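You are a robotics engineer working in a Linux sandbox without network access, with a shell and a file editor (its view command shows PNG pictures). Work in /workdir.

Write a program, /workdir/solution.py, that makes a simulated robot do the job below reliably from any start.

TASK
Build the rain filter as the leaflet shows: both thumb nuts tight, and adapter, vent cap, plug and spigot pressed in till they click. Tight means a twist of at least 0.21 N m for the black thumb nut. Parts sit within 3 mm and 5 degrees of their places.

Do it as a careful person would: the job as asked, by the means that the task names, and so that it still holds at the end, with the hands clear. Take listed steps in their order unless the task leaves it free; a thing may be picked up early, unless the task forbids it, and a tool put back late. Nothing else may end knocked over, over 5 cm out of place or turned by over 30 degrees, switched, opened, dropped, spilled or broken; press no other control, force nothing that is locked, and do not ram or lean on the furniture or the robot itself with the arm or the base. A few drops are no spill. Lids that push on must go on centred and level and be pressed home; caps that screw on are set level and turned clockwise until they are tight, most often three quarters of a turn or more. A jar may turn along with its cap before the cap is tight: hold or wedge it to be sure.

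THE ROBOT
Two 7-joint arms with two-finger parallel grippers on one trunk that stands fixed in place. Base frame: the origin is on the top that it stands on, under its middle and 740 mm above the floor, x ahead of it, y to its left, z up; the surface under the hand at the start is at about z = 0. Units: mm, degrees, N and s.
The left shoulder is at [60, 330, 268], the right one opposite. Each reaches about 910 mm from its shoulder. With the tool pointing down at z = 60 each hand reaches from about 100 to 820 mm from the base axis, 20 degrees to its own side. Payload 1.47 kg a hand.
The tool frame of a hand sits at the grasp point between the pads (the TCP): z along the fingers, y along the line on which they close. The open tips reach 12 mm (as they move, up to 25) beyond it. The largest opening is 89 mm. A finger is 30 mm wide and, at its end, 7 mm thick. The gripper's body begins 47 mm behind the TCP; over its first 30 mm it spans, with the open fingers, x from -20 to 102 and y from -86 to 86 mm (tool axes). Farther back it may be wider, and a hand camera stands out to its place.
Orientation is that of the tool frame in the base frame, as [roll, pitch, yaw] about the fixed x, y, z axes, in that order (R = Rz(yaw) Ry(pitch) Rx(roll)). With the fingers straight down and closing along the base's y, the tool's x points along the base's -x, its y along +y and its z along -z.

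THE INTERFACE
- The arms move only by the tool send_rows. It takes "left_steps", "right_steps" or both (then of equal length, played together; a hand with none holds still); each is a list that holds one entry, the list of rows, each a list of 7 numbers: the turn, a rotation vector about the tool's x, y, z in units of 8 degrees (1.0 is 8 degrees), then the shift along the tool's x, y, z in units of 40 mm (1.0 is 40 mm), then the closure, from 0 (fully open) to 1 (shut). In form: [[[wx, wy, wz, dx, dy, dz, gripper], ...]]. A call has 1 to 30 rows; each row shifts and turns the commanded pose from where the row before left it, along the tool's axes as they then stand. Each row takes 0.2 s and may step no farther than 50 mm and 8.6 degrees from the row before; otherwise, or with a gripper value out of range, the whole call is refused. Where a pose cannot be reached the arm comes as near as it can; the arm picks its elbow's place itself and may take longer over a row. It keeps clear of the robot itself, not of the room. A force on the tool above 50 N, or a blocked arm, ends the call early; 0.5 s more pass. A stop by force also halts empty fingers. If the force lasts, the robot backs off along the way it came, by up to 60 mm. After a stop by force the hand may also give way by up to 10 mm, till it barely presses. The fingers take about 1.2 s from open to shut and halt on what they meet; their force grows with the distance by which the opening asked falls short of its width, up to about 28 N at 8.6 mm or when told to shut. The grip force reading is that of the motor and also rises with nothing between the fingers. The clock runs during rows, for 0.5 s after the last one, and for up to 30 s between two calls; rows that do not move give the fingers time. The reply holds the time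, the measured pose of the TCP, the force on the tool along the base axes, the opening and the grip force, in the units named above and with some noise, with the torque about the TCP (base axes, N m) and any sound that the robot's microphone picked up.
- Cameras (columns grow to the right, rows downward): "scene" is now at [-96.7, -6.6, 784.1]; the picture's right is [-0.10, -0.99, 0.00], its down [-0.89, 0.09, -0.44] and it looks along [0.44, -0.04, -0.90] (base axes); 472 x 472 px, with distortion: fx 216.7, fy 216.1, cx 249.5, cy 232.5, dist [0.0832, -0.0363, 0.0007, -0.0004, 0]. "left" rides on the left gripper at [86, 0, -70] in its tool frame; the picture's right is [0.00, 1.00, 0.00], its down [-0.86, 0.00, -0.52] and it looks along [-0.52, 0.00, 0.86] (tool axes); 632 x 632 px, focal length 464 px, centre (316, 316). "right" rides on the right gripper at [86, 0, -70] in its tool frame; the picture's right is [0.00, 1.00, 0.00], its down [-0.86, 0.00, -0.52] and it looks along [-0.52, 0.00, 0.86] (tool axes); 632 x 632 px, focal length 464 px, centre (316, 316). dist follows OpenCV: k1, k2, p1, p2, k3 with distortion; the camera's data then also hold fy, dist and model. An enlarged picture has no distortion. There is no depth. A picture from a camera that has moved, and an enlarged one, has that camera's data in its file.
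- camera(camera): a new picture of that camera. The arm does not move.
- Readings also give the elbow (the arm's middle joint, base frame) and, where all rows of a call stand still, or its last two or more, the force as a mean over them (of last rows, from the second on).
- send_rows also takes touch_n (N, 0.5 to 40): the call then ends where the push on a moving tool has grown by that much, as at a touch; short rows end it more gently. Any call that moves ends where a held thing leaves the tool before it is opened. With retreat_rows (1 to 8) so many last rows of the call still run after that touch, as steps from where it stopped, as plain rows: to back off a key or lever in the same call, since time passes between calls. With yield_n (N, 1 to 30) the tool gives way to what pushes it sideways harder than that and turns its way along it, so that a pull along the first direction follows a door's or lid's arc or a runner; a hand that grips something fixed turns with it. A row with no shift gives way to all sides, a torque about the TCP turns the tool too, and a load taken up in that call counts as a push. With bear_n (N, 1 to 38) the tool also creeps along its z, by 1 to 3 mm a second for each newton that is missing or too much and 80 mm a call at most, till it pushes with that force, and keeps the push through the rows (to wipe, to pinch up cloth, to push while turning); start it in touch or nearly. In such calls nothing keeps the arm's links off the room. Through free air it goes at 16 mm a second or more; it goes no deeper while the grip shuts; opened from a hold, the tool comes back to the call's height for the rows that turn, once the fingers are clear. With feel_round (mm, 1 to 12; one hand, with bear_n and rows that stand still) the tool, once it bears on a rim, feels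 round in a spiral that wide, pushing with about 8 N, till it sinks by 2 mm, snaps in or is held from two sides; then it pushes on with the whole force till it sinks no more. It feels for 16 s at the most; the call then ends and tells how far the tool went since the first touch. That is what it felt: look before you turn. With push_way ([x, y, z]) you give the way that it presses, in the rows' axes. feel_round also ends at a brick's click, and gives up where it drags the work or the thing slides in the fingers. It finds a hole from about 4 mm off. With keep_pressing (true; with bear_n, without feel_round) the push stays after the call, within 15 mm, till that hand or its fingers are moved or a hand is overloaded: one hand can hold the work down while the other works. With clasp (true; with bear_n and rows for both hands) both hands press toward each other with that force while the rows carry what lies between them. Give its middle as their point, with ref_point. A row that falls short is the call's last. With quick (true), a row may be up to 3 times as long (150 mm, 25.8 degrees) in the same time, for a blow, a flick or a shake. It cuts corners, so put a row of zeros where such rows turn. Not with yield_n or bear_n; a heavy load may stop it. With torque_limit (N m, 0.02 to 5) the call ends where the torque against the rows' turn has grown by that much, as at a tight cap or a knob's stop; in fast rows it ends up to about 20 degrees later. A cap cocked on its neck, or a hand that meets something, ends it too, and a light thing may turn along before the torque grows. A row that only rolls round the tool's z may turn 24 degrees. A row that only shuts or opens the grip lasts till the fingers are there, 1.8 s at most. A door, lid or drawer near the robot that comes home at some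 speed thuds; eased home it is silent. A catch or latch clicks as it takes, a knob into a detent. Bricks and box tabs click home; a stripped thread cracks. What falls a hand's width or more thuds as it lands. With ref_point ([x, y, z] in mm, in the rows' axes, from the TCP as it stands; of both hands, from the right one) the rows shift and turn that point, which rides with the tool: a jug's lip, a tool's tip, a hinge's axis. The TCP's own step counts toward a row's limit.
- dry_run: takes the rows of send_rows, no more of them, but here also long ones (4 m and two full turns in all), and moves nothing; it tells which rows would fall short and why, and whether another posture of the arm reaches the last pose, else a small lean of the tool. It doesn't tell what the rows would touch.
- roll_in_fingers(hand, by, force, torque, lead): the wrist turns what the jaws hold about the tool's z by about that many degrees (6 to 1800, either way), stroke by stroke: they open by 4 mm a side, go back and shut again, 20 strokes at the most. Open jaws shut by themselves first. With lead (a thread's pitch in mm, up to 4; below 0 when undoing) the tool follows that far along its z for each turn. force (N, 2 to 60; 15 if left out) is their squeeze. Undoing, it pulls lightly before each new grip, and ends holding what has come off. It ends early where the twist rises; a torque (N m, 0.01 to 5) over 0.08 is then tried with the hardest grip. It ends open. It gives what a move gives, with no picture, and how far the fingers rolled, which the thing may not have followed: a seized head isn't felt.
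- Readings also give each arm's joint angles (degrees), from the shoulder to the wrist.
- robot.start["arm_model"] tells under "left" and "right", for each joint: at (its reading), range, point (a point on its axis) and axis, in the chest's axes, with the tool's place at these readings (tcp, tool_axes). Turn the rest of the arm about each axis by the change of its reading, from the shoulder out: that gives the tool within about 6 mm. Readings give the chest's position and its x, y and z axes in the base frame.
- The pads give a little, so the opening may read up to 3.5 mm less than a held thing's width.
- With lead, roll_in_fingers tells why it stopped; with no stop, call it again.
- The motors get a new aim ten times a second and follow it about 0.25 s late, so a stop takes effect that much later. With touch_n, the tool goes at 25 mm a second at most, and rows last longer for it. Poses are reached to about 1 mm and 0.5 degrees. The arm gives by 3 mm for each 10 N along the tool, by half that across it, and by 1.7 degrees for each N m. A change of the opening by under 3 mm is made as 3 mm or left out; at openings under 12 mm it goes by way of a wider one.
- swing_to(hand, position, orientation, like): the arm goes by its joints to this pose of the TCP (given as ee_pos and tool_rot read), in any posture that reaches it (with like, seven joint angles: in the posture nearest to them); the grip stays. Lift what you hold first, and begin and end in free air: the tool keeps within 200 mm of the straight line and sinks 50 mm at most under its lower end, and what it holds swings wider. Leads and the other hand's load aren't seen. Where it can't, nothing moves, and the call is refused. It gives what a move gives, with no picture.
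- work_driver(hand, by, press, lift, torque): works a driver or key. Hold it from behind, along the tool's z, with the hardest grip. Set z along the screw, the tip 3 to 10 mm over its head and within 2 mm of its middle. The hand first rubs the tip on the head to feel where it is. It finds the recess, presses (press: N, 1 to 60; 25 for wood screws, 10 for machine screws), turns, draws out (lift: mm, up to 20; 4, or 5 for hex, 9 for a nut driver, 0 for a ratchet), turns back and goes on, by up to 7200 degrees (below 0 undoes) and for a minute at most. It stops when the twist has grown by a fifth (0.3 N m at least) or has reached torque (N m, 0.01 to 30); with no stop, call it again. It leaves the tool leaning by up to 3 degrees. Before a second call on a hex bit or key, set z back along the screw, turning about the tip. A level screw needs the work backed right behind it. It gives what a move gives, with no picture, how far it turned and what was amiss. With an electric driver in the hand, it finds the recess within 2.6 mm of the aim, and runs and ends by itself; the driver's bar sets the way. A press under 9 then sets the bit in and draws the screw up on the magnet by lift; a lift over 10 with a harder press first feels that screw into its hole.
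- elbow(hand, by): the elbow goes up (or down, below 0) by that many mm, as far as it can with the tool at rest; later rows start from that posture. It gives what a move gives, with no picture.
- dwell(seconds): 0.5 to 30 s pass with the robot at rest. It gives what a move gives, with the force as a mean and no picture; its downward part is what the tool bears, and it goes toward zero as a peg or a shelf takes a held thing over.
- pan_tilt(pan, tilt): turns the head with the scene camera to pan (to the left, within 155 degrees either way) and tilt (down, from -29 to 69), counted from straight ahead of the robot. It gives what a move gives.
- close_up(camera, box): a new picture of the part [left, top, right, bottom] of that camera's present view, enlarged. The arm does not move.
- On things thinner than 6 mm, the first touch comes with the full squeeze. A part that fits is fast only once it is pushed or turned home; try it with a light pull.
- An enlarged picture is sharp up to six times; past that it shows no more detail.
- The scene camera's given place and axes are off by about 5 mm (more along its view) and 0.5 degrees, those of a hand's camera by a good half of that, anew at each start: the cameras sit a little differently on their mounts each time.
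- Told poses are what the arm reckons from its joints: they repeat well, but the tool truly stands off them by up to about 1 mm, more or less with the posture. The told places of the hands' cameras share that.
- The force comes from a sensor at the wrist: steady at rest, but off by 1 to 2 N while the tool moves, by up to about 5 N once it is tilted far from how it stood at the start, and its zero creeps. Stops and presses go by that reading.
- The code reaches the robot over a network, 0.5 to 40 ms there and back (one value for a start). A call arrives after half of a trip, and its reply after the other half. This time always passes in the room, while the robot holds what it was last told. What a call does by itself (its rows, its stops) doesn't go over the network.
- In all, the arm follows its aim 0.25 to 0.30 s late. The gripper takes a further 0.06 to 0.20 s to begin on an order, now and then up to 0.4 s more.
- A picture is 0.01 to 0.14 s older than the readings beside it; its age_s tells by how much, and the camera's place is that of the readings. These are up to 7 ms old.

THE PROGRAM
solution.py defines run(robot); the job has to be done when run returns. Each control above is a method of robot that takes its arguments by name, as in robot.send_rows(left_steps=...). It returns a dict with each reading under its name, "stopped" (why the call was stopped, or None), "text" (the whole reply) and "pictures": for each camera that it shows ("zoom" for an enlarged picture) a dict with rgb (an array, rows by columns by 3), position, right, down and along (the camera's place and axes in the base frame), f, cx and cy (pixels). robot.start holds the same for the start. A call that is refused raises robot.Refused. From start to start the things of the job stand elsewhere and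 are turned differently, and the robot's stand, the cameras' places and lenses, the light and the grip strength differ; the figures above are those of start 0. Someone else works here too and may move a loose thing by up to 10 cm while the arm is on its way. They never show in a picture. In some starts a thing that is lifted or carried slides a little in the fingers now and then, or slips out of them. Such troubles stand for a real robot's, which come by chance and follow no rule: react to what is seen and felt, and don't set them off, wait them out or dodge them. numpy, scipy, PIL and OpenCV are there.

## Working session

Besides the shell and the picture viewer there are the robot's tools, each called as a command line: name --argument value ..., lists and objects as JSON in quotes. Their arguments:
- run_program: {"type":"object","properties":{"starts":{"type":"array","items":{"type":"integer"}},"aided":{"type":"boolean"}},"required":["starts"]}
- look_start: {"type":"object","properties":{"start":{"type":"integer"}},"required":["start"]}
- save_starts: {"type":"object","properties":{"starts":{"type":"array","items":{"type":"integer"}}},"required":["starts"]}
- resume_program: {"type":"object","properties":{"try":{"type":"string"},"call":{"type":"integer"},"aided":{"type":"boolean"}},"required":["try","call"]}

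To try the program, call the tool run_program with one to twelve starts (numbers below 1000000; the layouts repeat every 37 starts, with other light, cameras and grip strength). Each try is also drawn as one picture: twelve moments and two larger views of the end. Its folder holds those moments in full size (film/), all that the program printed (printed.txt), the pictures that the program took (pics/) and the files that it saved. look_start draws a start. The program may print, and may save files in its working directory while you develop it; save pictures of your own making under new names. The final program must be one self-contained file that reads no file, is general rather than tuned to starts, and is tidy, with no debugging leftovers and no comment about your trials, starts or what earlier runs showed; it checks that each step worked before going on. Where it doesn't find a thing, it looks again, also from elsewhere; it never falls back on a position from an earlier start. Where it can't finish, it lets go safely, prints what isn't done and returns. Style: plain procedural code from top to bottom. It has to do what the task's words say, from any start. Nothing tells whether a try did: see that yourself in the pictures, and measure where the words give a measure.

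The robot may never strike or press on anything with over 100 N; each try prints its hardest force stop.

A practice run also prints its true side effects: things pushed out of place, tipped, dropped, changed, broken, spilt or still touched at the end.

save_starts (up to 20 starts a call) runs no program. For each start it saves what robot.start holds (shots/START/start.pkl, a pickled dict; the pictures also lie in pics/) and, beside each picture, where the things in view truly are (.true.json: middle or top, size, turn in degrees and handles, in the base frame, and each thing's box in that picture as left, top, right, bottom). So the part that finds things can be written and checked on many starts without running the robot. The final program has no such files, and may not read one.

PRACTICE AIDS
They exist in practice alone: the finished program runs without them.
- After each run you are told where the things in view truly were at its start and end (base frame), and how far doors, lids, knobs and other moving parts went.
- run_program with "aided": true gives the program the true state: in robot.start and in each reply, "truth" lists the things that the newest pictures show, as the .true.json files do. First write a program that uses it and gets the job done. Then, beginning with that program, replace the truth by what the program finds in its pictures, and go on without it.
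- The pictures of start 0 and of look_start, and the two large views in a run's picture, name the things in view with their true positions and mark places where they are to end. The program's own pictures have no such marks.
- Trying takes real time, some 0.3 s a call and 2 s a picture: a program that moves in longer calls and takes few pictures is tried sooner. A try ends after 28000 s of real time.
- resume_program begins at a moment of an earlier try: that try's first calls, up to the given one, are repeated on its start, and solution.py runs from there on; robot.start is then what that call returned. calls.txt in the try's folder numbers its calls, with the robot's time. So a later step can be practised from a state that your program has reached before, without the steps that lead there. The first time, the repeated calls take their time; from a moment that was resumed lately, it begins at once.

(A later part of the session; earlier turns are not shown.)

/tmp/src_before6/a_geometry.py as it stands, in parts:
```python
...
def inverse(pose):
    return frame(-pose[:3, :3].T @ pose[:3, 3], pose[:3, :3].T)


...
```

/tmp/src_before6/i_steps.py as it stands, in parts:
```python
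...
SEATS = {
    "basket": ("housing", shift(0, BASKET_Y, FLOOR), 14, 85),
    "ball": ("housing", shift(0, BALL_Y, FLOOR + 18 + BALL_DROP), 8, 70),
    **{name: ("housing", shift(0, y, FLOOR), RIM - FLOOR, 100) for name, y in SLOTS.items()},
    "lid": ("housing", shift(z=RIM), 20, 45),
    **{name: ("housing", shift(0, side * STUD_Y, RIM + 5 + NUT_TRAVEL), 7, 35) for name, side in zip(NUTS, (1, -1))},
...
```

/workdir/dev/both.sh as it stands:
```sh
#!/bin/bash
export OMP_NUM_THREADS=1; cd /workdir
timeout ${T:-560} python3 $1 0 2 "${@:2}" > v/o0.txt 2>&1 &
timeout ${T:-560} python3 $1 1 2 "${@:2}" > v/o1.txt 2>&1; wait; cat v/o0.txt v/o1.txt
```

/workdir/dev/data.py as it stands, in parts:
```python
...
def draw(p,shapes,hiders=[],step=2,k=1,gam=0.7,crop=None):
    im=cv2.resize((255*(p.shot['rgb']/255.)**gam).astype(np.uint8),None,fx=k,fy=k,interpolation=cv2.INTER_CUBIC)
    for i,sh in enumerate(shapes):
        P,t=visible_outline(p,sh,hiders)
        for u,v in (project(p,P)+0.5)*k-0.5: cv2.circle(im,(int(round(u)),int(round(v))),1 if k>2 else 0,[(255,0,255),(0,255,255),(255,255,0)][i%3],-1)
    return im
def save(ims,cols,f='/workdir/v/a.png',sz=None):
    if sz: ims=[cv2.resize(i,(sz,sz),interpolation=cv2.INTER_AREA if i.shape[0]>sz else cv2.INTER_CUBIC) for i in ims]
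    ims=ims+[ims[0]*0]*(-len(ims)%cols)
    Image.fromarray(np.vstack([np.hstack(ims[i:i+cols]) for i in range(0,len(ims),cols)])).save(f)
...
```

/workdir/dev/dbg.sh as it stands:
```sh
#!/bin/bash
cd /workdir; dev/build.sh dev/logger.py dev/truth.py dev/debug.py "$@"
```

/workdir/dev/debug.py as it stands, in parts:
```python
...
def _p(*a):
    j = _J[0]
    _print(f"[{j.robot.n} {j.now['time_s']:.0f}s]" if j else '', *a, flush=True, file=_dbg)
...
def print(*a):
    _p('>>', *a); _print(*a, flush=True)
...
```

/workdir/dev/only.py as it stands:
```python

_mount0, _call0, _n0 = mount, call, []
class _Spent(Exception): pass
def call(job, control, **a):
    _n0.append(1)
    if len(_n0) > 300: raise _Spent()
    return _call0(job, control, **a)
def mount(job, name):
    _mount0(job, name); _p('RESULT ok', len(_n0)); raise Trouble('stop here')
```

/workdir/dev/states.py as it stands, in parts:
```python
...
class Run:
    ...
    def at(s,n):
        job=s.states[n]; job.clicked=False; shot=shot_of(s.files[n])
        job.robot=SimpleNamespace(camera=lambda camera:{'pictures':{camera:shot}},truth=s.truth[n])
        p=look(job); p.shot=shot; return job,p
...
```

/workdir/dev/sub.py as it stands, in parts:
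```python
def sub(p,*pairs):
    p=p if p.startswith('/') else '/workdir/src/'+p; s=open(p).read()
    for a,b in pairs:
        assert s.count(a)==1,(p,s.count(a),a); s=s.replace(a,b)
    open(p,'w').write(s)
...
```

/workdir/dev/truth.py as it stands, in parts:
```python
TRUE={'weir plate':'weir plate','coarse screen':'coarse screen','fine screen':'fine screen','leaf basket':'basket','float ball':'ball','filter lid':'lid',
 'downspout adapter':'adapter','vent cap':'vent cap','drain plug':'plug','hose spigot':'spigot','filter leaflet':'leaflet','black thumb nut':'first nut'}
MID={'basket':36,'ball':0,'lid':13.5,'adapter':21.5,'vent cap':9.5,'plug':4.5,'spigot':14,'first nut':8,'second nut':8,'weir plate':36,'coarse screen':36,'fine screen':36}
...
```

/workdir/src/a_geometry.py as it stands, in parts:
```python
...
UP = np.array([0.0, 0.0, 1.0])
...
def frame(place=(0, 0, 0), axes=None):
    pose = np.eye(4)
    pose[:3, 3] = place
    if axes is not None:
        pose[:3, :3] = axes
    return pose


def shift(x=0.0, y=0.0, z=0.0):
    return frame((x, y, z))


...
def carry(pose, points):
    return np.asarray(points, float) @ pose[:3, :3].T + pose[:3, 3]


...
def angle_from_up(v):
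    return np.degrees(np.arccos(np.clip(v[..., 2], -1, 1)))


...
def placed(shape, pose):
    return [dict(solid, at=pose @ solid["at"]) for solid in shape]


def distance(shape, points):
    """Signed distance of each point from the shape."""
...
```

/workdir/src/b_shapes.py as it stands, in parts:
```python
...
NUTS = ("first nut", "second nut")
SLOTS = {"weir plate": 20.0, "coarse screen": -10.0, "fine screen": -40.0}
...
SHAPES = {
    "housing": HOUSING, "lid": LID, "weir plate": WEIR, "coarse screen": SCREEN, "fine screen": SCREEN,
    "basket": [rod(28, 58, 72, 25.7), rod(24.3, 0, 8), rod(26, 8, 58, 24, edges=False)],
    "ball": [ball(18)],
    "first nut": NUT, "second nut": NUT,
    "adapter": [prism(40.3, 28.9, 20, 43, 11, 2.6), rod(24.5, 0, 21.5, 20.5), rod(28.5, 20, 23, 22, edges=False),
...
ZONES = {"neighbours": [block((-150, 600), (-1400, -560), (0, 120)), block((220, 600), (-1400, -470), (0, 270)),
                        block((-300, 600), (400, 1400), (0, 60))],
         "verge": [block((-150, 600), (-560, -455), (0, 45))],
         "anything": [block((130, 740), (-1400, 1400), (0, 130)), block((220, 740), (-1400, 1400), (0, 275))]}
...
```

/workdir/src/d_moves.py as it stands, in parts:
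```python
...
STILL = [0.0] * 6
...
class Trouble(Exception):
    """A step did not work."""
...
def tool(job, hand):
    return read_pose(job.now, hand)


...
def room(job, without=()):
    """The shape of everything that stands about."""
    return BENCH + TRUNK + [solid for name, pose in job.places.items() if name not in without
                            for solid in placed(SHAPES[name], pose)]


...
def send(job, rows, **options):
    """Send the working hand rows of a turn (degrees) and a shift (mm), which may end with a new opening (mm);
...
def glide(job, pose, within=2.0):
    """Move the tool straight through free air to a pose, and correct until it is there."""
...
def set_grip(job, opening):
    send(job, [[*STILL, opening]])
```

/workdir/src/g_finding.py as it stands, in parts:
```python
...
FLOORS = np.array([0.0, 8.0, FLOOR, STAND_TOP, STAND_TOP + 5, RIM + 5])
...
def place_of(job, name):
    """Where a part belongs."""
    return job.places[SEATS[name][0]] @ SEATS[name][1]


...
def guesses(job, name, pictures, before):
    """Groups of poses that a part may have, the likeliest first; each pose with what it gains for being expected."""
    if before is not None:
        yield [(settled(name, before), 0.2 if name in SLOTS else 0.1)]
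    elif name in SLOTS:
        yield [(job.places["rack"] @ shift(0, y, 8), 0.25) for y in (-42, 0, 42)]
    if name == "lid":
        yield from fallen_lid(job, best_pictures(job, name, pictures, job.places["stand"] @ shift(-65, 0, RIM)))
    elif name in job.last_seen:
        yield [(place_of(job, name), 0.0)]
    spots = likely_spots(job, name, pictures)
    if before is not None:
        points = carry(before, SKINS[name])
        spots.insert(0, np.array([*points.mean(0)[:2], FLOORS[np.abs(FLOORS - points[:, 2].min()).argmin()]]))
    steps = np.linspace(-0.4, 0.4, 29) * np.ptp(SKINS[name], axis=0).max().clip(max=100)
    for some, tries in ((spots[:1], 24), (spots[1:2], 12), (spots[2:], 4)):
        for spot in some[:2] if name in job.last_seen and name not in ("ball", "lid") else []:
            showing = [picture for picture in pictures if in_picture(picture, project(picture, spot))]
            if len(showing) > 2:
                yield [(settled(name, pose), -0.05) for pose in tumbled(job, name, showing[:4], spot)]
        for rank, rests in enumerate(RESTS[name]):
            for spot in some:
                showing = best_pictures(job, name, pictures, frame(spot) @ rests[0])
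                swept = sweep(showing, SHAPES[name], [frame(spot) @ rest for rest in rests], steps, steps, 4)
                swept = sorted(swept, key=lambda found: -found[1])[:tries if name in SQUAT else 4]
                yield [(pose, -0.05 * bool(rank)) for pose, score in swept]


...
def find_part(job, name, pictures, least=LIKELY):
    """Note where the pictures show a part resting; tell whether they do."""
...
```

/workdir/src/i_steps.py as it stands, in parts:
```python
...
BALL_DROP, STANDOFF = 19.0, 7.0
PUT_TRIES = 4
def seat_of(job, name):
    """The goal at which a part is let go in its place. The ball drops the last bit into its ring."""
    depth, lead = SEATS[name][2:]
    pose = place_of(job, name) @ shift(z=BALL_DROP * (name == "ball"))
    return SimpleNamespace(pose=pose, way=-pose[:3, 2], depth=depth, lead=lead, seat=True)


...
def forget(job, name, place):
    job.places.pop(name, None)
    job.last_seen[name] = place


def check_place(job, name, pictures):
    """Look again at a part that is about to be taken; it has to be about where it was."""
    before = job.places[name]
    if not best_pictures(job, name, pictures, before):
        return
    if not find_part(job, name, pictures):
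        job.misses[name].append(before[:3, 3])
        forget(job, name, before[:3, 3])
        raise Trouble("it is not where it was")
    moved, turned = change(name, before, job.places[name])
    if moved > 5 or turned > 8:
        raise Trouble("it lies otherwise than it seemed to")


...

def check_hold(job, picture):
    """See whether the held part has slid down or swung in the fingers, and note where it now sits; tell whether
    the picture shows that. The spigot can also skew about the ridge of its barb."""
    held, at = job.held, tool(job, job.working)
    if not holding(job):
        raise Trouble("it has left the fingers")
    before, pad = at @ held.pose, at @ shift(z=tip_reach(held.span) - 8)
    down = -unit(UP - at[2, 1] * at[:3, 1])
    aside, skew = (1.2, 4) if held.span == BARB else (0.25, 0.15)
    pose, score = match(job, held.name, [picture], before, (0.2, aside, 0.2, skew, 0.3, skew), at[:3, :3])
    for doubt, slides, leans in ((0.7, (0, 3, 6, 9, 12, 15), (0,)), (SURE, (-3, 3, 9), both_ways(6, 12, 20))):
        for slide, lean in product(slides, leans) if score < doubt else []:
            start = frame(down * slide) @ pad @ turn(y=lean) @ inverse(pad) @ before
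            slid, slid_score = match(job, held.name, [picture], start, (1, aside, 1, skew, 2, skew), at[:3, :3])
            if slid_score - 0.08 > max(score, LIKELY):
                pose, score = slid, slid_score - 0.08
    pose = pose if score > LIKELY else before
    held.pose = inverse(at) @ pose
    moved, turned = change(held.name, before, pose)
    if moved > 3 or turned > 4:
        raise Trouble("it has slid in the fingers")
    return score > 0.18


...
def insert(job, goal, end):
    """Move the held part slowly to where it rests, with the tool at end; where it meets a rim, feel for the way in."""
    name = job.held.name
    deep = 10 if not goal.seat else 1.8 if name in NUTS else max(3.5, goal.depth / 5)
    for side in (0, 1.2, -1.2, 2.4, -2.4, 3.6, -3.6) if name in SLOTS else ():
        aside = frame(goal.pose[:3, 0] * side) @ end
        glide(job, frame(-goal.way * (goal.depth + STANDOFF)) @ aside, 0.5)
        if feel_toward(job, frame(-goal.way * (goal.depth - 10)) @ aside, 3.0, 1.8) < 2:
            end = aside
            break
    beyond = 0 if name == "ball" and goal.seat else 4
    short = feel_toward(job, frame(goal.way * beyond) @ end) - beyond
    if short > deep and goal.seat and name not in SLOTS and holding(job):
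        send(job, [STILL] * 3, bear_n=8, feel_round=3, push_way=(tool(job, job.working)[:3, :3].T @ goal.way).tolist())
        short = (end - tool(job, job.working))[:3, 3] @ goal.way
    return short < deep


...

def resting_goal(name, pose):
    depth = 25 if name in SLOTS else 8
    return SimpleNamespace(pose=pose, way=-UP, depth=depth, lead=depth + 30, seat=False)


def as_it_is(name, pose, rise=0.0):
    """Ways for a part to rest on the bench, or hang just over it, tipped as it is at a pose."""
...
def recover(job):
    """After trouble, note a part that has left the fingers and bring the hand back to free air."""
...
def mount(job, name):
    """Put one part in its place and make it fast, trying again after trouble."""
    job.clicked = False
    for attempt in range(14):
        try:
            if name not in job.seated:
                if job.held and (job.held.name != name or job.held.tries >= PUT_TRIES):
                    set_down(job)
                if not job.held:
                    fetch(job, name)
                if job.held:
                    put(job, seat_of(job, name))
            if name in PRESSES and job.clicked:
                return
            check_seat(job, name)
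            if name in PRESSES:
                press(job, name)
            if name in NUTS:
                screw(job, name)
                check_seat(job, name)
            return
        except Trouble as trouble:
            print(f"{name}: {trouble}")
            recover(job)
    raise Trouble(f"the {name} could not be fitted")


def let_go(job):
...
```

```bash
cd /workdir && cat > /tmp/e4.py <<'E'
exec(open('/workdir/dev/sub.py').read())
sub('i_steps.py',
('''    """The goal at which a part is let go in its place. The ball drops the last bit into its ring."""
    depth, lead = SEATS[name][2:]
    pose = place_of(job, name) @ shift(z=BALL_DROP * (name == "ball"))
    return SimpleNamespace(pose=pose, way=-pose[:3, 2], depth=depth, lead=lead, seat=True)
''','''    """The goal at which a part is let go in its place, with the play by which it may stay short of it. The ball
    drops the last bit into its ring."""
    depth, lead = SEATS[name][2:]
    pose, play = place_of(job, name) @ shift(z=BALL_DROP * (name == "ball")), max(3.5, depth / 5)
    return SimpleNamespace(pose=pose, way=-pose[:3, 2], depth=depth, lead=lead, play=1.8 if name in NUTS else play,
                           seat=True)


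def resting_goal(name, pose):
    return SimpleNamespace(pose=pose, way=-UP, depth=25, lead=55, play=10 if name in SLOTS else 32, seat=False)
'''),
('''def resting_goal(name, pose):
    depth = 25 if name in SLOTS else 8
    return SimpleNamespace(pose=pose, way=-UP, depth=depth, lead=depth + 30, seat=False)


''',''),
('''    deep = 10 if not goal.seat else 1.8 if name in NUTS else max(3.5, goal.depth / 5)
''',''),
('if short > deep and','if short > goal.play and'),('return short < deep','return short < goal.play'),
('''        check_hold(job, picture)
        if goal.seat:
''','''        if not check_hold(job, picture) and goal.seat:
            held.tries += PUT_TRIES
            raise Trouble("it does not show in the fingers as it should")
        if goal.seat:
'''),
('''def check_place(job, name, pictures):''','''def doubt(job, name):
    """Give up the place at which a part seemed to be."""
    job.misses[name].append(job.places[name][:3, 3])
    forget(job, name, job.places[name][:3, 3])


def check_place(job, name, pictures):'''),
('''        job.misses[name].append(before[:3, 3])
        forget(job, name, before[:3, 3])
''','''        job.places[name] = before
        doubt(job, name)
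'''),
('''            print(f"{name}: {trouble}")
            recover(job)
''','''            print(f"{name}: {trouble}")
            recover(job)
            if attempt % 4 == 3 and name in job.places and name not in job.seated:
                doubt(job, name)
'''))
sub('g_finding.py',
('''        spots.insert(0, np.array([*points.mean(0)[:2], FLOORS[np.abs(FLOORS - points[:, 2].min()).argmin()]]))
''','''        spots.insert(0, np.array([*points.mean(0)[:2], FLOORS[np.abs(FLOORS - points[:, 2].min()).argmin()]]))
    elif name in job.last_seen:
        below = np.c_[np.tile(job.last_seen[name][:2], (len(FLOORS), 1)), FLOORS]
        spots.insert(2, below[distance(room(job, without=ZONES), below - UP) < 0][-1])
'''))
E
python3 /tmp/e4.py; cat > dev/t74.py <<'E'
exec(open('/workdir/dev/states.py').read())
_r=rate; L=[]
def rate(*a):
    r=_r(*a); L.append(r); return r
for x in sys.argv[3:][int(sys.argv[1])::int(sys.argv[2])]:
    run,name,lo,hi=x.split(':'); lo,hi=int(lo),int(hi)
    R=Run(run); ns=[n for n in R.states if isinstance(n,int) and lo<=n<=hi]
    pics=[R.at(n)[1] for n in ns]; job=R.at(ns[-1])[0]; job.chance=np.random.default_rng(0); L.clear()
    T=[t for n in ns for t in R.truth[n] if TRUE.get(t['name'])==name][-1]; t=time.time()
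    ok=find_part(job,name,pics,0.38); L.sort(key=lambda r:-r.worth)
    print(x,ns,ok,f'{time.time()-t:.0f}s','true',T['centre'],T['tilt'],*[f"{r.score:.2f}{carry(r.pose,[0,0,MID[name]]).round().astype(int).tolist()}t{angle_from_up(r.pose[:3,2]):.0f}" for r in L[:5]],flush=True)
    if os.environ.get('SHOW'): save([draw(p,[placed(SHAPES[name],L[0].pose)],k=2) for p in pics[:4]],2,sz=700)
E
SHOW=1 dev/both.sh dev/t74.py 034_start118:adapter:524:537
```

```text
034_start118:adapter:524:537 [526, 530, 533, 536] True 68s true [258.0, -108.0, 146.0] 90 0.40[258, -106, 145]t89 0.37[257, -107, 143]t90 0.35[257, -107, 148]t90 0.35[258, -107, 145]t90 0.35[258, -87, 147]t90
```

View /workdir/v/a.png

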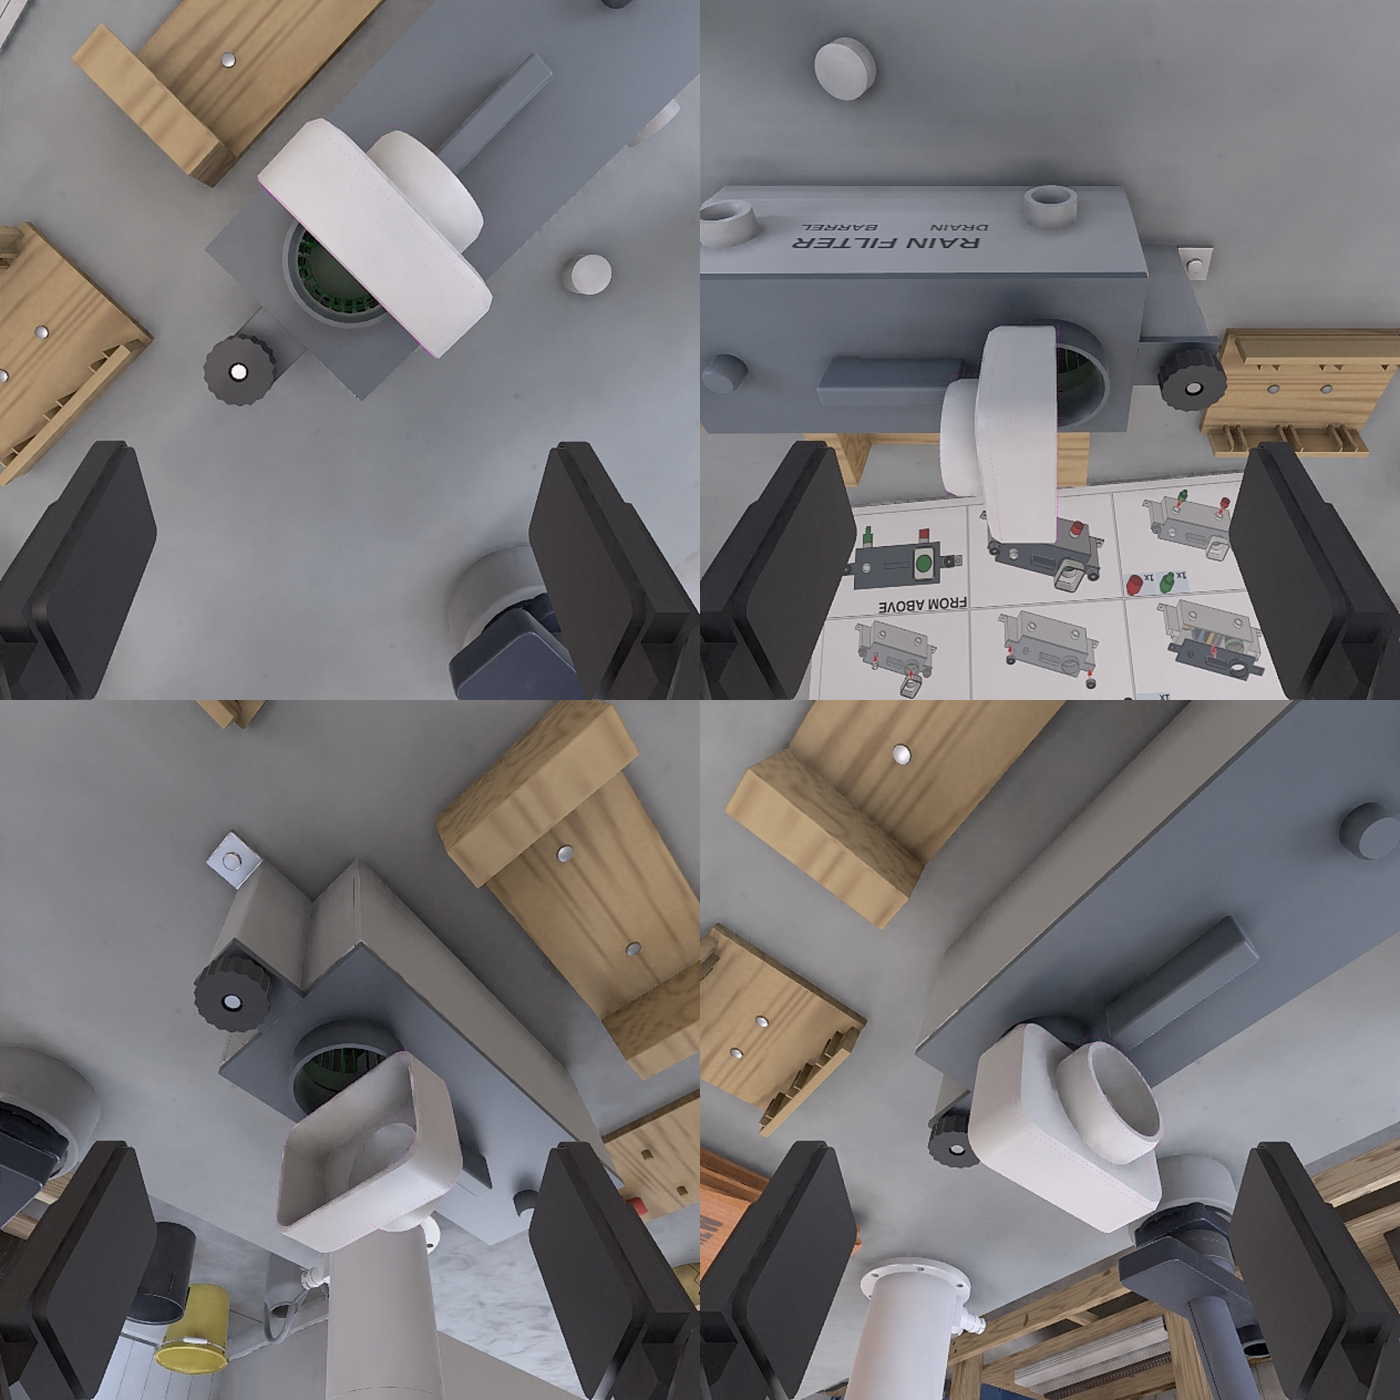

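```bash
cd /workdir && OMP_NUM_THREADS=1 python3 dev/mkresume.py 034_start118 adapter dev/only.py
```

```text
2098 solution.py
resume 034_start118 at call 417
```

resume_program --try "034_start118" --call 417 --aided true

```text
start 118: the program ran to its end; ended at 704 s after 43 calls; force stops 0; side effects: none; picture: runs/035_start118/film.png
truly, at the start (base frame, mm): weir plate middle [365.0, 100.0, 44.0], turned -90.0 degrees; coarse screen middle [365.0, 58.0, 44.0], turned -90.0 degrees; fine screen middle [365.0, 142.0, 44.0], turned -90.0 degrees; leaf basket middle [144.0, 148.0, 36.0], turned 142.0 degrees; float ball middle [455.0, -367.0, 18.0], turned 169.0 degrees; filter lid middle [390.0, -160.0, 64.0], turned -90.0 degrees; black thumb nut middle [357.0, -311.0, 8.0], turned -13.0 degrees; black thumb nut middle [491.0, -488.0, 8.0], turned 61.0 degrees; downspout adapter middle [200.0, -15.0, 22.0], turned 123.0 degrees; vent cap middle [150.0, -187.0, 10.0], turned 156.0 degrees; drain plug middle [263.0, -440.0, 21.0], turned 81.0 degrees; hose spigot middle [233.0, -464.0, 25.0], turned -90.0 degrees; filter leaflet middle [594.0, -84.0, 133.0], turned -81.0 degrees
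truly, at the end (base frame, mm): leaf basket middle [260.0, -88.0, 56.0], turned 128.0 degrees; filter lid middle [260.0, -161.0, 109.0], turned -90.0 degrees; black thumb nut middle [260.0, -22.0, 108.0], turned -44.0 degrees; black thumb nut middle [260.0, -298.0, 108.0], turned 68.0 degrees; downspout adapter middle [260.0, -89.0, 124.0], turned 90.0 degrees; vent cap middle [150.0, -187.0, 10.0], turned 156.0 degrees; drain plug middle [263.0, -440.0, 21.0], turned 81.0 degrees; hose spigot middle [233.0, -464.0, 25.0], turned -90.0 degrees
giving up stop here
```

```bash
cd /workdir; cat runs/035_start118/debug.txt | cut -c1-200; OMP_NUM_THREADS=1 python3 dev/mkresume.py 034_start124 265 dev/only.py
```

```text
[417 642s] == MOUNT adapter
[417 642s]   plan adapter right lean 12 span 80.6 open 89 cost 8.2 staged False 0.4s
[428 664s]   find adapter n=1 0.64 0.2s at [200.2 -14.3  21.6] err [ 0.2  0.7 -0.4] tilt 0/0
[430 665s]   find adapter n=2 0.60 0.5s at [200.1 -14.4  21.4] err [ 0.1  0.6 -0.6] tilt 0/0
[431 668s]   feel short 0.4 F [ 0.1 -0.3 -0.2] 
[434 671s]   took w=80.7 at [188.7 -14.7  90.9] err [ 0.7  0.3 -0.1] tilt 0/0
[438 674s]   hold 0.50/0.50 at [260.  -88.3 158.5] err [-0.   0.7 -0.5] tilt 0/0
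[438 674s]   housing 0.32 [ 260.  -161.5   -0. ] 0.09
[440 676s]   hold 0.50/0.50 at [259.3 -89.5 145.5] err [ 0.3  0.5 -0.5] tilt 0/1
[440 676s]   housing 0.34 [ 260.  -161.6   -0. ] 0.09
[446 684s]   feel short 4.6 F [-0.4 -0.2  0.7] 
[450 688s]   PUSH clicked True F [-3.6 -4.9 22.8] 
[456 695s] RESULT ok 39
[456 695s] >> giving up stop here
[460 704s] END
2098 solution.py
resume 034_start124 at call 265
```

resume_program --try "034_start124" --call 265 --aided true

```text
start 124: the program ran to its end; ended at 420 s after 48 calls; force stops 0; side effects: none; picture: runs/036_start124/film.png
truly, at the start (base frame, mm): weir plate middle [365.0, 300.0, 44.0], turned -90.0 degrees; coarse screen middle [365.0, 258.0, 44.0], turned -90.0 degrees; fine screen middle [365.0, 342.0, 44.0], turned -90.0 degrees; leaf basket middle [484.0, 326.0, 36.0], turned -83.0 degrees; float ball middle [490.0, -23.0, 18.0], turned -43.0 degrees; filter lid middle [390.0, 40.0, 64.0], turned -90.0 degrees; black thumb nut middle [361.0, -245.0, 16.0], turned 167.0 degrees; black thumb nut middle [162.0, -55.0, 8.0], turned -132.0 degrees; downspout adapter middle [102.0, 188.0, 22.0], turned 174.0 degrees; vent cap middle [185.0, -279.0, 10.0], turned -127.0 degrees; drain plug middle [308.0, -211.0, 21.0], turned -102.0 degrees; hose spigot middle [288.0, -263.0, 22.0], turned -97.0 degrees; filter leaflet middle [630.0, 15.0, 133.0], turned -89.0 degrees
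truly, at the end (base frame, mm): weir plate middle [260.0, 60.0, 56.0], turned -90.0 degrees; coarse screen middle [260.0, 31.0, 56.0], turned -90.0 degrees; fine screen middle [261.0, 0.0, 56.0], turned -90.0 degrees; leaf basket middle [260.0, 112.0, 56.0], turned -140.0 degrees; filter lid middle [260.0, 41.0, 109.0], turned -90.0 degrees; black thumb nut middle [361.0, -245.0, 16.0], turned 167.0 degrees; black thumb nut middle [162.0, -55.0, 8.0], turned -132.0 degrees; downspout adapter middle [102.0, 188.0, 22.0], turned 174.0 degrees; vent cap middle [185.0, -279.0, 10.0], turned -127.0 degrees; drain plug middle [308.0, -211.0, 21.0], turned -102.0 degrees; hose spigot middle [288.0, -263.0, 22.0], turned -97.0 degrees
giving up stop here
```

```bash
cd /workdir; cat runs/036_start124/debug.txt | cut -c1-200
```

```text
[265 343s] == MOUNT lid
[265 343s]   search lid
[277 356s]   find lid n=4 0.68 9.9s at [293.1  39.2 108.4] err [ 0.1  0.2 -0.6] tilt 0/0
[277 356s]   plan lid right lean 0 span 12 open 34 cost 3.2 staged False 0.3s
[288 387s]   find lid n=1 0.81 0.3s at [292.9  39.1 108.4] err [-0.1  0.1 -0.6] tilt 0/0
[290 388s]   find lid n=2 0.79 0.8s at [292.8  39.  108.4] err [-0.2 -0.  -0.6] tilt 0/0
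[291 391s]   feel short -0.3 F [ 0.1 -0.1  1. ] 
[294 394s]   took w=12.0 at [292.2  39.  178.9] err [ 0.2 -0.  -0.1] tilt 0/0
[296 395s]   hold 0.60/0.60 at [259.7  39.9 153.1] err [-0.3 -0.1  0.1] tilt 0/1
[296 395s]   housing 0.53 [260.  40.  -0.] -0.00
[301 400s]   hold 0.59/0.59 at [259.5  39.5 135.2] err [ 0.5 -0.5 -0.8] tilt 0/1
[301 400s]   housing 0.52 [260.   39.8  -0. ] -0.01
[306 408s]   feel short 3.9 F [-0.3 -1.1  2.2] 
[309 411s]   housing 0.61 [260.   40.1  -0. ] -0.02
[309 411s]   seat [0.63] at [260.   40.1 108.4] err [ 0.  -0.9 -0.6] tilt 0/0
[309 411s] RESULT ok 44
[309 411s] >> giving up stop here
[313 420s] END
```

```bash
cd /workdir && cat > dev/exp_lid.py <<'E'

# practice only: let the lid fall at several places between its stand and the housing
_XS, _put0, _mount0 = [340, 270, 325, 315], put, mount
def put(job, goal):
    if _XS and goal.seat:
        x = _XS.pop(0); here = tool(job, job.working) @ job.held.pose
        want = frame((x, job.places['housing'][1, 3] + 3, 135)) @ inverse(job.held.pose)
        glide(job, shift(z=max(0, 150 - here[2, 3])) @ tool(job, job.working)); glide(job, want); job.way_back = None
        _p('DROP lid at', x)
        set_grip(job, job.held.span + 10); send(job, [STILL] * 3); set_grip(job, job.held.span - 9)
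        raise Trouble('forced drop')
    _put0(job, goal)
def mount(job, name):
    _mount0(job, name); raise Trouble('stop here')
E
OMP_NUM_THREADS=1 python3 dev/mkresume.py 034_start113 lid dev/exp_lid.py
```

```text
2103 solution.py
resume 034_start113 at call 215
```

resume_program --try "034_start113" --call 215 --aided true

```text
start 113: the program ran to its end; ended at 6600 s after 2238 calls; force stops 0; side effects: none; picture: runs/037_start113/film.png
truly, at the start (base frame, mm): weir plate middle [365.0, 100.0, 44.0], turned -90.0 degrees; coarse screen middle [365.0, 58.0, 44.0], turned -90.0 degrees; fine screen middle [365.0, 142.0, 44.0], turned -90.0 degrees; leaf basket middle [173.0, -32.0, 36.0], turned 4.0 degrees; float ball middle [453.0, -347.0, 18.0], turned -110.0 degrees; filter lid middle [390.0, -160.0, 64.0], turned -90.0 degrees; black thumb nut middle [133.0, -112.0, 8.0], turned 147.0 degrees; black thumb nut middle [469.0, -270.0, 8.0], turned 16.0 degrees; downspout adapter middle [121.0, 140.0, 22.0], turned -57.0 degrees; vent cap middle [347.0, -408.0, 18.0], turned 179.0 degrees; drain plug middle [291.0, -403.0, 21.0], turned -88.0 degrees; hose spigot middle [233.0, -464.0, 25.0], turned -90.0 degrees; filter leaflet middle [631.0, -75.0, 133.0], turned -95.0 degrees; cracked roller middle [245.0, -650.0, 20.0], turned -90.0 degrees
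truly, at the end (base frame, mm): weir plate middle [261.0, -140.0, 56.0], turned -90.0 degrees; coarse screen middle [260.0, -170.0, 56.0], turned -90.0 degrees; fine screen middle [260.0, -200.0, 56.0], turned -90.0 degrees; leaf basket middle [261.0, -88.0, 56.0], turned -42.0 degrees; float ball middle [260.0, -241.0, 38.0], turned -20.0 degrees; filter lid middle [335.0, -151.0, 48.0], turned -92.0 degrees; black thumb nut middle [133.0, -112.0, 8.0], turned 147.0 degrees; black thumb nut middle [469.0, -270.0, 8.0], turned 16.0 degrees; downspout adapter middle [121.0, 140.0, 22.0], turned -57.0 degrees; vent cap middle [347.0, -408.0, 18.0], turned 179.0 degrees; drain plug middle [291.0, -403.0, 21.0], turned -88.0 degrees; hose spigot middle [233.0, -464.0, 25.0], turned -90.0 degrees
lid: forced drop
lid: it is nowhere to be seen
lid: it is nowhere to be seen
lid: it is not where it was
lid: it is nowhere to be seen
trying another view: the hand fell short
lid: it is nowhere to be seen
lid: it is nowhere to be seen
lid: it is nowhere to be seen
lid: it is not where it was
lid: it is nowhere to be seen
lid: it is not where it was
lid: it is nowhere to be seen
lid: it is not where it was
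lid: it is not where it was
giving up the lid could not be fitted
```

```bash
cd /workdir; cat runs/037_start113/debug.txt | cut -c1-200
```

```text
[215 309s] == MOUNT lid
[215 309s]   plan lid left lean 0 span 12 open 34 cost 2.4 staged False 0.1s
[218 314s]   find lid n=1 0.84 0.3s at [ 390.1 -159.4   63.4] err [ 0.1  0.6 -0.6] tilt 0/0
[221 316s]   find lid n=2 0.86 0.9s at [ 390.2 -159.4   63.4] err [ 0.2  0.6 -0.6] tilt 0/0
[222 320s]   feel short -0.8 F [-0.1  0.3  0.2] 
[225 323s]   took w=12.1 at [ 390.7 -158.9  134.2] err [-0.3  0.1  0.2] tilt 0/0
[227 325s] DROP lid at 340
[230 329s] >> lid: forced drop
[231 330s]   search lid
[244 346s]   find lid n=4 0.46 102.4s NONE
[276 424s]   find lid n=9 0.43 126.3s NONE
[294 478s]   find lid n=4 0.11 38.3s NONE
[309 531s]   find lid n=4 0.42 69.4s NONE
[337 591s]   find lid n=9 0.36 114.7s NONE
[350 636s]   find lid n=4 0.00 37.3s NONE
[368 690s]   find lid n=4 0.00 55.2s NONE
[395 749s]   find lid n=9 0.34 118.3s NONE
[408 796s]   find lid n=4 0.00 41.1s NONE
[426 853s]   find lid n=4 0.16 54.5s NONE
[426 853s]   !! search: it is nowhere to be seen
[426 853s] >> lid: it is nowhere to be seen
[426 853s]   search lid
[439 900s]   find lid n=4 0.36 96.6s NONE
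[469 964s]   find lid n=9 0.34 131.4s NONE
[487 1021s]   find lid n=4 0.37 67.8s NONE
[504 1076s]   find lid n=4 0.42 66.8s NONE
[532 1136s]   find lid n=9 0.34 124.0s NONE
[549 1187s]   find lid n=4 0.38 71.0s NONE
[562 1232s]   find lid n=4 0.00 35.0s NONE
[589 1289s]   find lid n=9 0.36 117.8s NONE
[602 1335s]   find lid n=4 0.00 35.9s NONE
[616 1386s]   find lid n=4 0.01 38.8s NONE
[616 1386s]   !! search: it is nowhere to be seen
[616 1386s] >> lid: it is nowhere to be seen
[616 1386s]   search lid
[629 1430s]   find lid n=4 0.35 88.7s NONE
[659 1495s]   find lid n=9 0.34 135.5s NONE
[677 1552s]   find lid n=4 0.36 75.7s NONE
[694 1608s]   find lid n=4 0.41 81.8s NONE
[722 1668s]   find lid n=9 0.36 104.3s NONE
[739 1720s]   find lid n=4 0.42 63.8s at [ 356.2 -109.5   82.3] err [21.2 41.5 34.3] tilt 24/54
[739 1720s]   plan lid right lean 0 span 12 open 34 cost 3.4 staged False 0.4s
[744 1757s]   find lid n=1 0.38 36.7s NONE
[744 1757s]   !! take: it is not where it was
[744 1757s] >> lid: it is not where it was
[744 1757s]   search lid
[756 1802s]   find lid n=4 0.34 118.3s NONE
[786 1864s]   find lid n=9 0.34 136.4s NONE
[803 1920s]   find lid n=4 0.14 62.3s NONE
[821 1976s]   find lid n=4 0.39 74.2s NONE
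[849 2035s]   find lid n=9 0.36 107.0s NONE
[866 2086s]   find lid n=4 0.37 68.7s NONE
[879 2131s]   find lid n=4 0.09 36.6s NONE
[906 2189s]   find lid n=9 0.36 114.2s NONE
[919 2234s]   find lid n=4 0.00 34.4s NONE
[937 2291s]   find lid n=4 0.07 52.5s NONE
[937 2291s]   !! search: it is nowhere to be seen
[937 2291s] >> lid: it is nowhere to be seen
[937 2291s]   search lid
[950 2338s]   find lid n=4 0.33 104.5s NONE
[980 2402s]   find lid n=9 0.41 123.4s NONE
[998 2459s]   find lid n=4 0.35 58.6s NONE
[1015 2514s]   find lid n=4 0.42 68.4s NONE
[1043 2572s]   find lid n=9 0.36 95.1s NONE
[1060 2623s]   find lid n=4 0.41 71.6s NONE
[1073 2669s]   find lid n=4 0.11 39.6s NONE
[1100 2726s]   find lid n=9 0.32 117.2s NONE
[1113 2772s]   find lid n=4 0.00 37.7s NONE
[1128 2822s] >> trying another view: the hand fell short
[1141 2844s]   find lid n=4 0.07 54.1s NONE
[1141 2844s]   !! search: it is nowhere to be seen
[1141 2844s] >> lid: it is nowhere to be seen
[1141 2844s]   search lid
[1154 2891s]   find lid n=4 0.34 106.1s NONE
[1184 2956s]   find lid n=9 0.36 134.4s NONE
[1202 3012s]   find lid n=4 0.40 80.0s NONE
[1219 3067s]   find lid n=4 0.37 90.8s NONE
[1247 3126s]   find lid n=9 0.35 139.0s NONE
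[1264 3178s]   find lid n=4 0.37 75.3s NONE
[1277 3224s]   find lid n=4 0.00 39.1s NONE
[1304 3284s]   find lid n=9 0.35 135.5s NONE
[1317 3330s]   find lid n=4 0.00 48.5s NONE
[1343 3400s]   find lid n=4 0.10 63.8s NONE
[1343 3400s]   !! search: it is nowhere to be seen
[1343 3400s] >> lid: it is nowhere to be seen
[1343 3400s]   search lid
[1356 3447s]   find lid n=4 0.34 119.6s NONE
[1386 3512s]   find lid n=9 0.34 140.6s NONE
[1404 3569s]   find lid n=4 0.34 70.2s NONE
[1419 3618s]   find lid n=4 0.43 83.4s NONE
[1448 3681s]   find lid n=9 0.34 111.2s NONE
[1465 3732s]   find lid n=4 0.39 68.0s NONE
[1478 3777s]   find lid n=4 0.12 39.7s NONE
[1505 3833s]   find lid n=9 0.32 117.0s NONE
[1518 3880s]   find lid n=4 0.00 48.0s NONE
[1536 3938s]   find lid n=4 0.08 62.7s NONE
[1536 3938s]   !! search: it is nowhere to be seen
[1536 3938s] >> lid: it is nowhere to be seen
[1536 3938s]   search lid
[1549 3985s]   find lid n=4 0.36 137.0s NONE
[1579 4050s]   find lid n=9 0.34 157.2s NONE
[1597 4108s]   find lid n=4 0.37 70.9s NONE
[1614 4162s]   find lid n=4 0.43 86.8s NONE
[1643 4225s]   find lid n=9 0.36 134.1s NONE
[1660 4276s]   find lid n=4 0.47 74.9s at [ 257.5 -154.2  108.5] err [-77.5  -3.2  60.5] tilt 0/54
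[1660 4276s]   plan lid left lean 0 span 12 open 34 cost 3.0 staged False 0.1s
[1671 4326s]   find lid n=1 0.33 44.9s NONE
[1671 4326s]   !! take: it is not where it was
[1671 4326s] >> lid: it is not where it was
[1671 4326s]   search lid
[1684 4371s]   find lid n=4 0.35 117.6s NONE
[1716 4446s]   find lid n=9 0.42 136.5s NONE
[1737 4506s]   find lid n=4 0.00 43.8s NONE
[1752 4559s]   find lid n=4 0.40 76.4s NONE
[1780 4618s]   find lid n=9 0.30 117.2s NONE
[1797 4670s]   find lid n=4 0.39 77.8s NONE
[1810 4716s]   find lid n=4 0.00 38.5s NONE
[1837 4772s]   find lid n=9 0.23 112.7s NONE
[1850 4819s]   find lid n=4 0.00 42.8s NONE
[1868 4876s]   find lid n=4 0.10 61.7s NONE
[1868 4876s]   !! search: it is nowhere to be seen
[1868 4876s] >> lid: it is nowhere to be seen
[1868 4876s]   search lid
[1881 4924s]   find lid n=4 0.33 108.2s NONE
[1911 4987s]   find lid n=9 0.25 143.0s NONE
[1929 5045s]   find lid n=4 0.38 86.8s NONE
[1946 5100s]   find lid n=4 0.36 89.5s NONE
[1974 5161s]   find lid n=9 0.29 133.9s NONE
[1991 5213s]   find lid n=4 0.48 89.4s at [ 257.1 -166.5  108.5] err [-77.9 -15.5  60.5] tilt 0/54
[1991 5213s]   plan lid right lean 0 span 12 open 34 cost 3.3 staged False 0.5s
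[1996 5250s]   find lid n=1 0.38 45.4s at [ 258.5 -167.7  108.5] err [-76.5 -16.7  60.5] tilt 0/54
[1998 5281s]   find lid n=2 0.36 92.2s NONE
[1998 5281s]   !! take: it is not where it was
[1998 5281s] >> lid: it is not where it was
[1999 5312s]   search lid
[2011 5327s]   find lid n=4 0.29 114.8s NONE
[2041 5390s]   find lid n=9 0.41 160.2s NONE
[2059 5448s]   find lid n=4 0.39 76.0s NONE
[2076 5503s]   find lid n=4 0.37 85.9s NONE
[2104 5563s]   find lid n=9 0.31 132.4s NONE
[2121 5616s]   find lid n=4 0.41 83.2s NONE
[2134 5661s]   find lid n=4 0.00 43.9s NONE
[2161 5720s]   find lid n=9 0.25 141.8s NONE
[2174 5766s]   find lid n=4 0.00 47.7s NONE
[2192 5823s]   find lid n=4 0.16 66.8s NONE
[2192 5823s]   !! search: it is nowhere to be seen
[2192 5823s] >> lid: it is nowhere to be seen
[2192 5823s]   search lid
[2205 5871s]   find lid n=4 0.30 124.4s NONE
[2235 5934s]   find lid n=9 0.26 164.7s NONE
[2253 5991s]   find lid n=4 0.38 88.6s NONE
[2270 6046s]   find lid n=4 0.36 91.0s NONE
[2298 6107s]   find lid n=9 0.29 129.2s NONE
[2315 6159s]   find lid n=4 0.43 92.4s at [ 252.8 -115.   127.4] err [-82.2  36.   79.4] tilt 24/54
[2315 6159s]   plan lid right lean 12 span 12 open 34 cost 4.2 staged False 1.3s
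[2320 6196s]   find lid n=1 0.30 47.9s NONE
[2320 6196s]   !! take: it is not where it was
[2320 6196s] >> lid: it is not where it was
[2320 6196s]   search lid
[2332 6241s]   find lid n=4 0.27 141.9s NONE
[2362 6306s]   find lid n=9 0.40 156.4s NONE
[2380 6364s]   find lid n=4 0.37 83.8s NONE
[2397 6419s]   find lid n=4 0.36 84.9s NONE
[2425 6481s]   find lid n=9 0.32 127.5s NONE
[2442 6533s]   find lid n=4 0.44 83.9s at [ 462.7 -123.3   44.4] err [127.7  27.7  -3.6] tilt 33/54
[2442 6533s]   plan lid right lean 12 span 12 open 19 cost 6.2 staged False 2.2s
[2448 6571s]   find lid n=1 0.20 18.7s NONE
[2448 6571s]   !! take: it is not where it was
[2448 6571s] >> lid: it is not where it was
[2448 6571s]   !! mount: the lid could not be fitted
[2448 6571s] >> giving up the lid could not be fitted
[2453 6600s] END
```

```bash
cd /workdir && ls runs | tail -4 && diff -rq src dev/keep/src_ctx12_start; cat > dev/t70.py <<'E'
exec(open('/workdir/dev/states.py').read())
ims=[]
for run,lo,hi in (('037_start113',231,245),('037_start113',295,310)):
    R=Run(run); ns=[n for n in R.states if isinstance(n,int) and lo<=n<=hi]; print(ns)
    for n in ns[:4]: job,p=R.at(n); ims.append(p.shot['rgb'])
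    print([t for t in R.truth[ns[0]] if 'lid' in t['name']])
save(ims,4,sz=400)
E
OMP_NUM_THREADS=1 timeout 300 python3 dev/t70.py
```

```text
034_start124
035_start118
036_start124
037_start113
Files src/a_geometry.py and dev/keep/src_ctx12_start/a_geometry.py differ
Files src/d_moves.py and dev/keep/src_ctx12_start/d_moves.py differ
Files src/g_finding.py and dev/keep/src_ctx12_start/g_finding.py differ
Files src/i_steps.py and dev/keep/src_ctx12_start/i_steps.py differ
[234, 237, 240, 244]
[{'name': 'filter lid', 'centre': [335.0, -151.0, 48.0], 'size': [304.0, 98.0, 27.0], 'yaw': -92.0, 'tilt': 54, 'foot_top_z': [0.0, 95.0]}]
[298, 301, 306, 309]
[{'name': 'filter lid', 'centre': [335.0, -151.0, 48.0], 'size': [304.0, 98.0, 27.0], 'yaw': -92.0, 'tilt': 54, 'foot_top_z': [0.0, 95.0]}]
```

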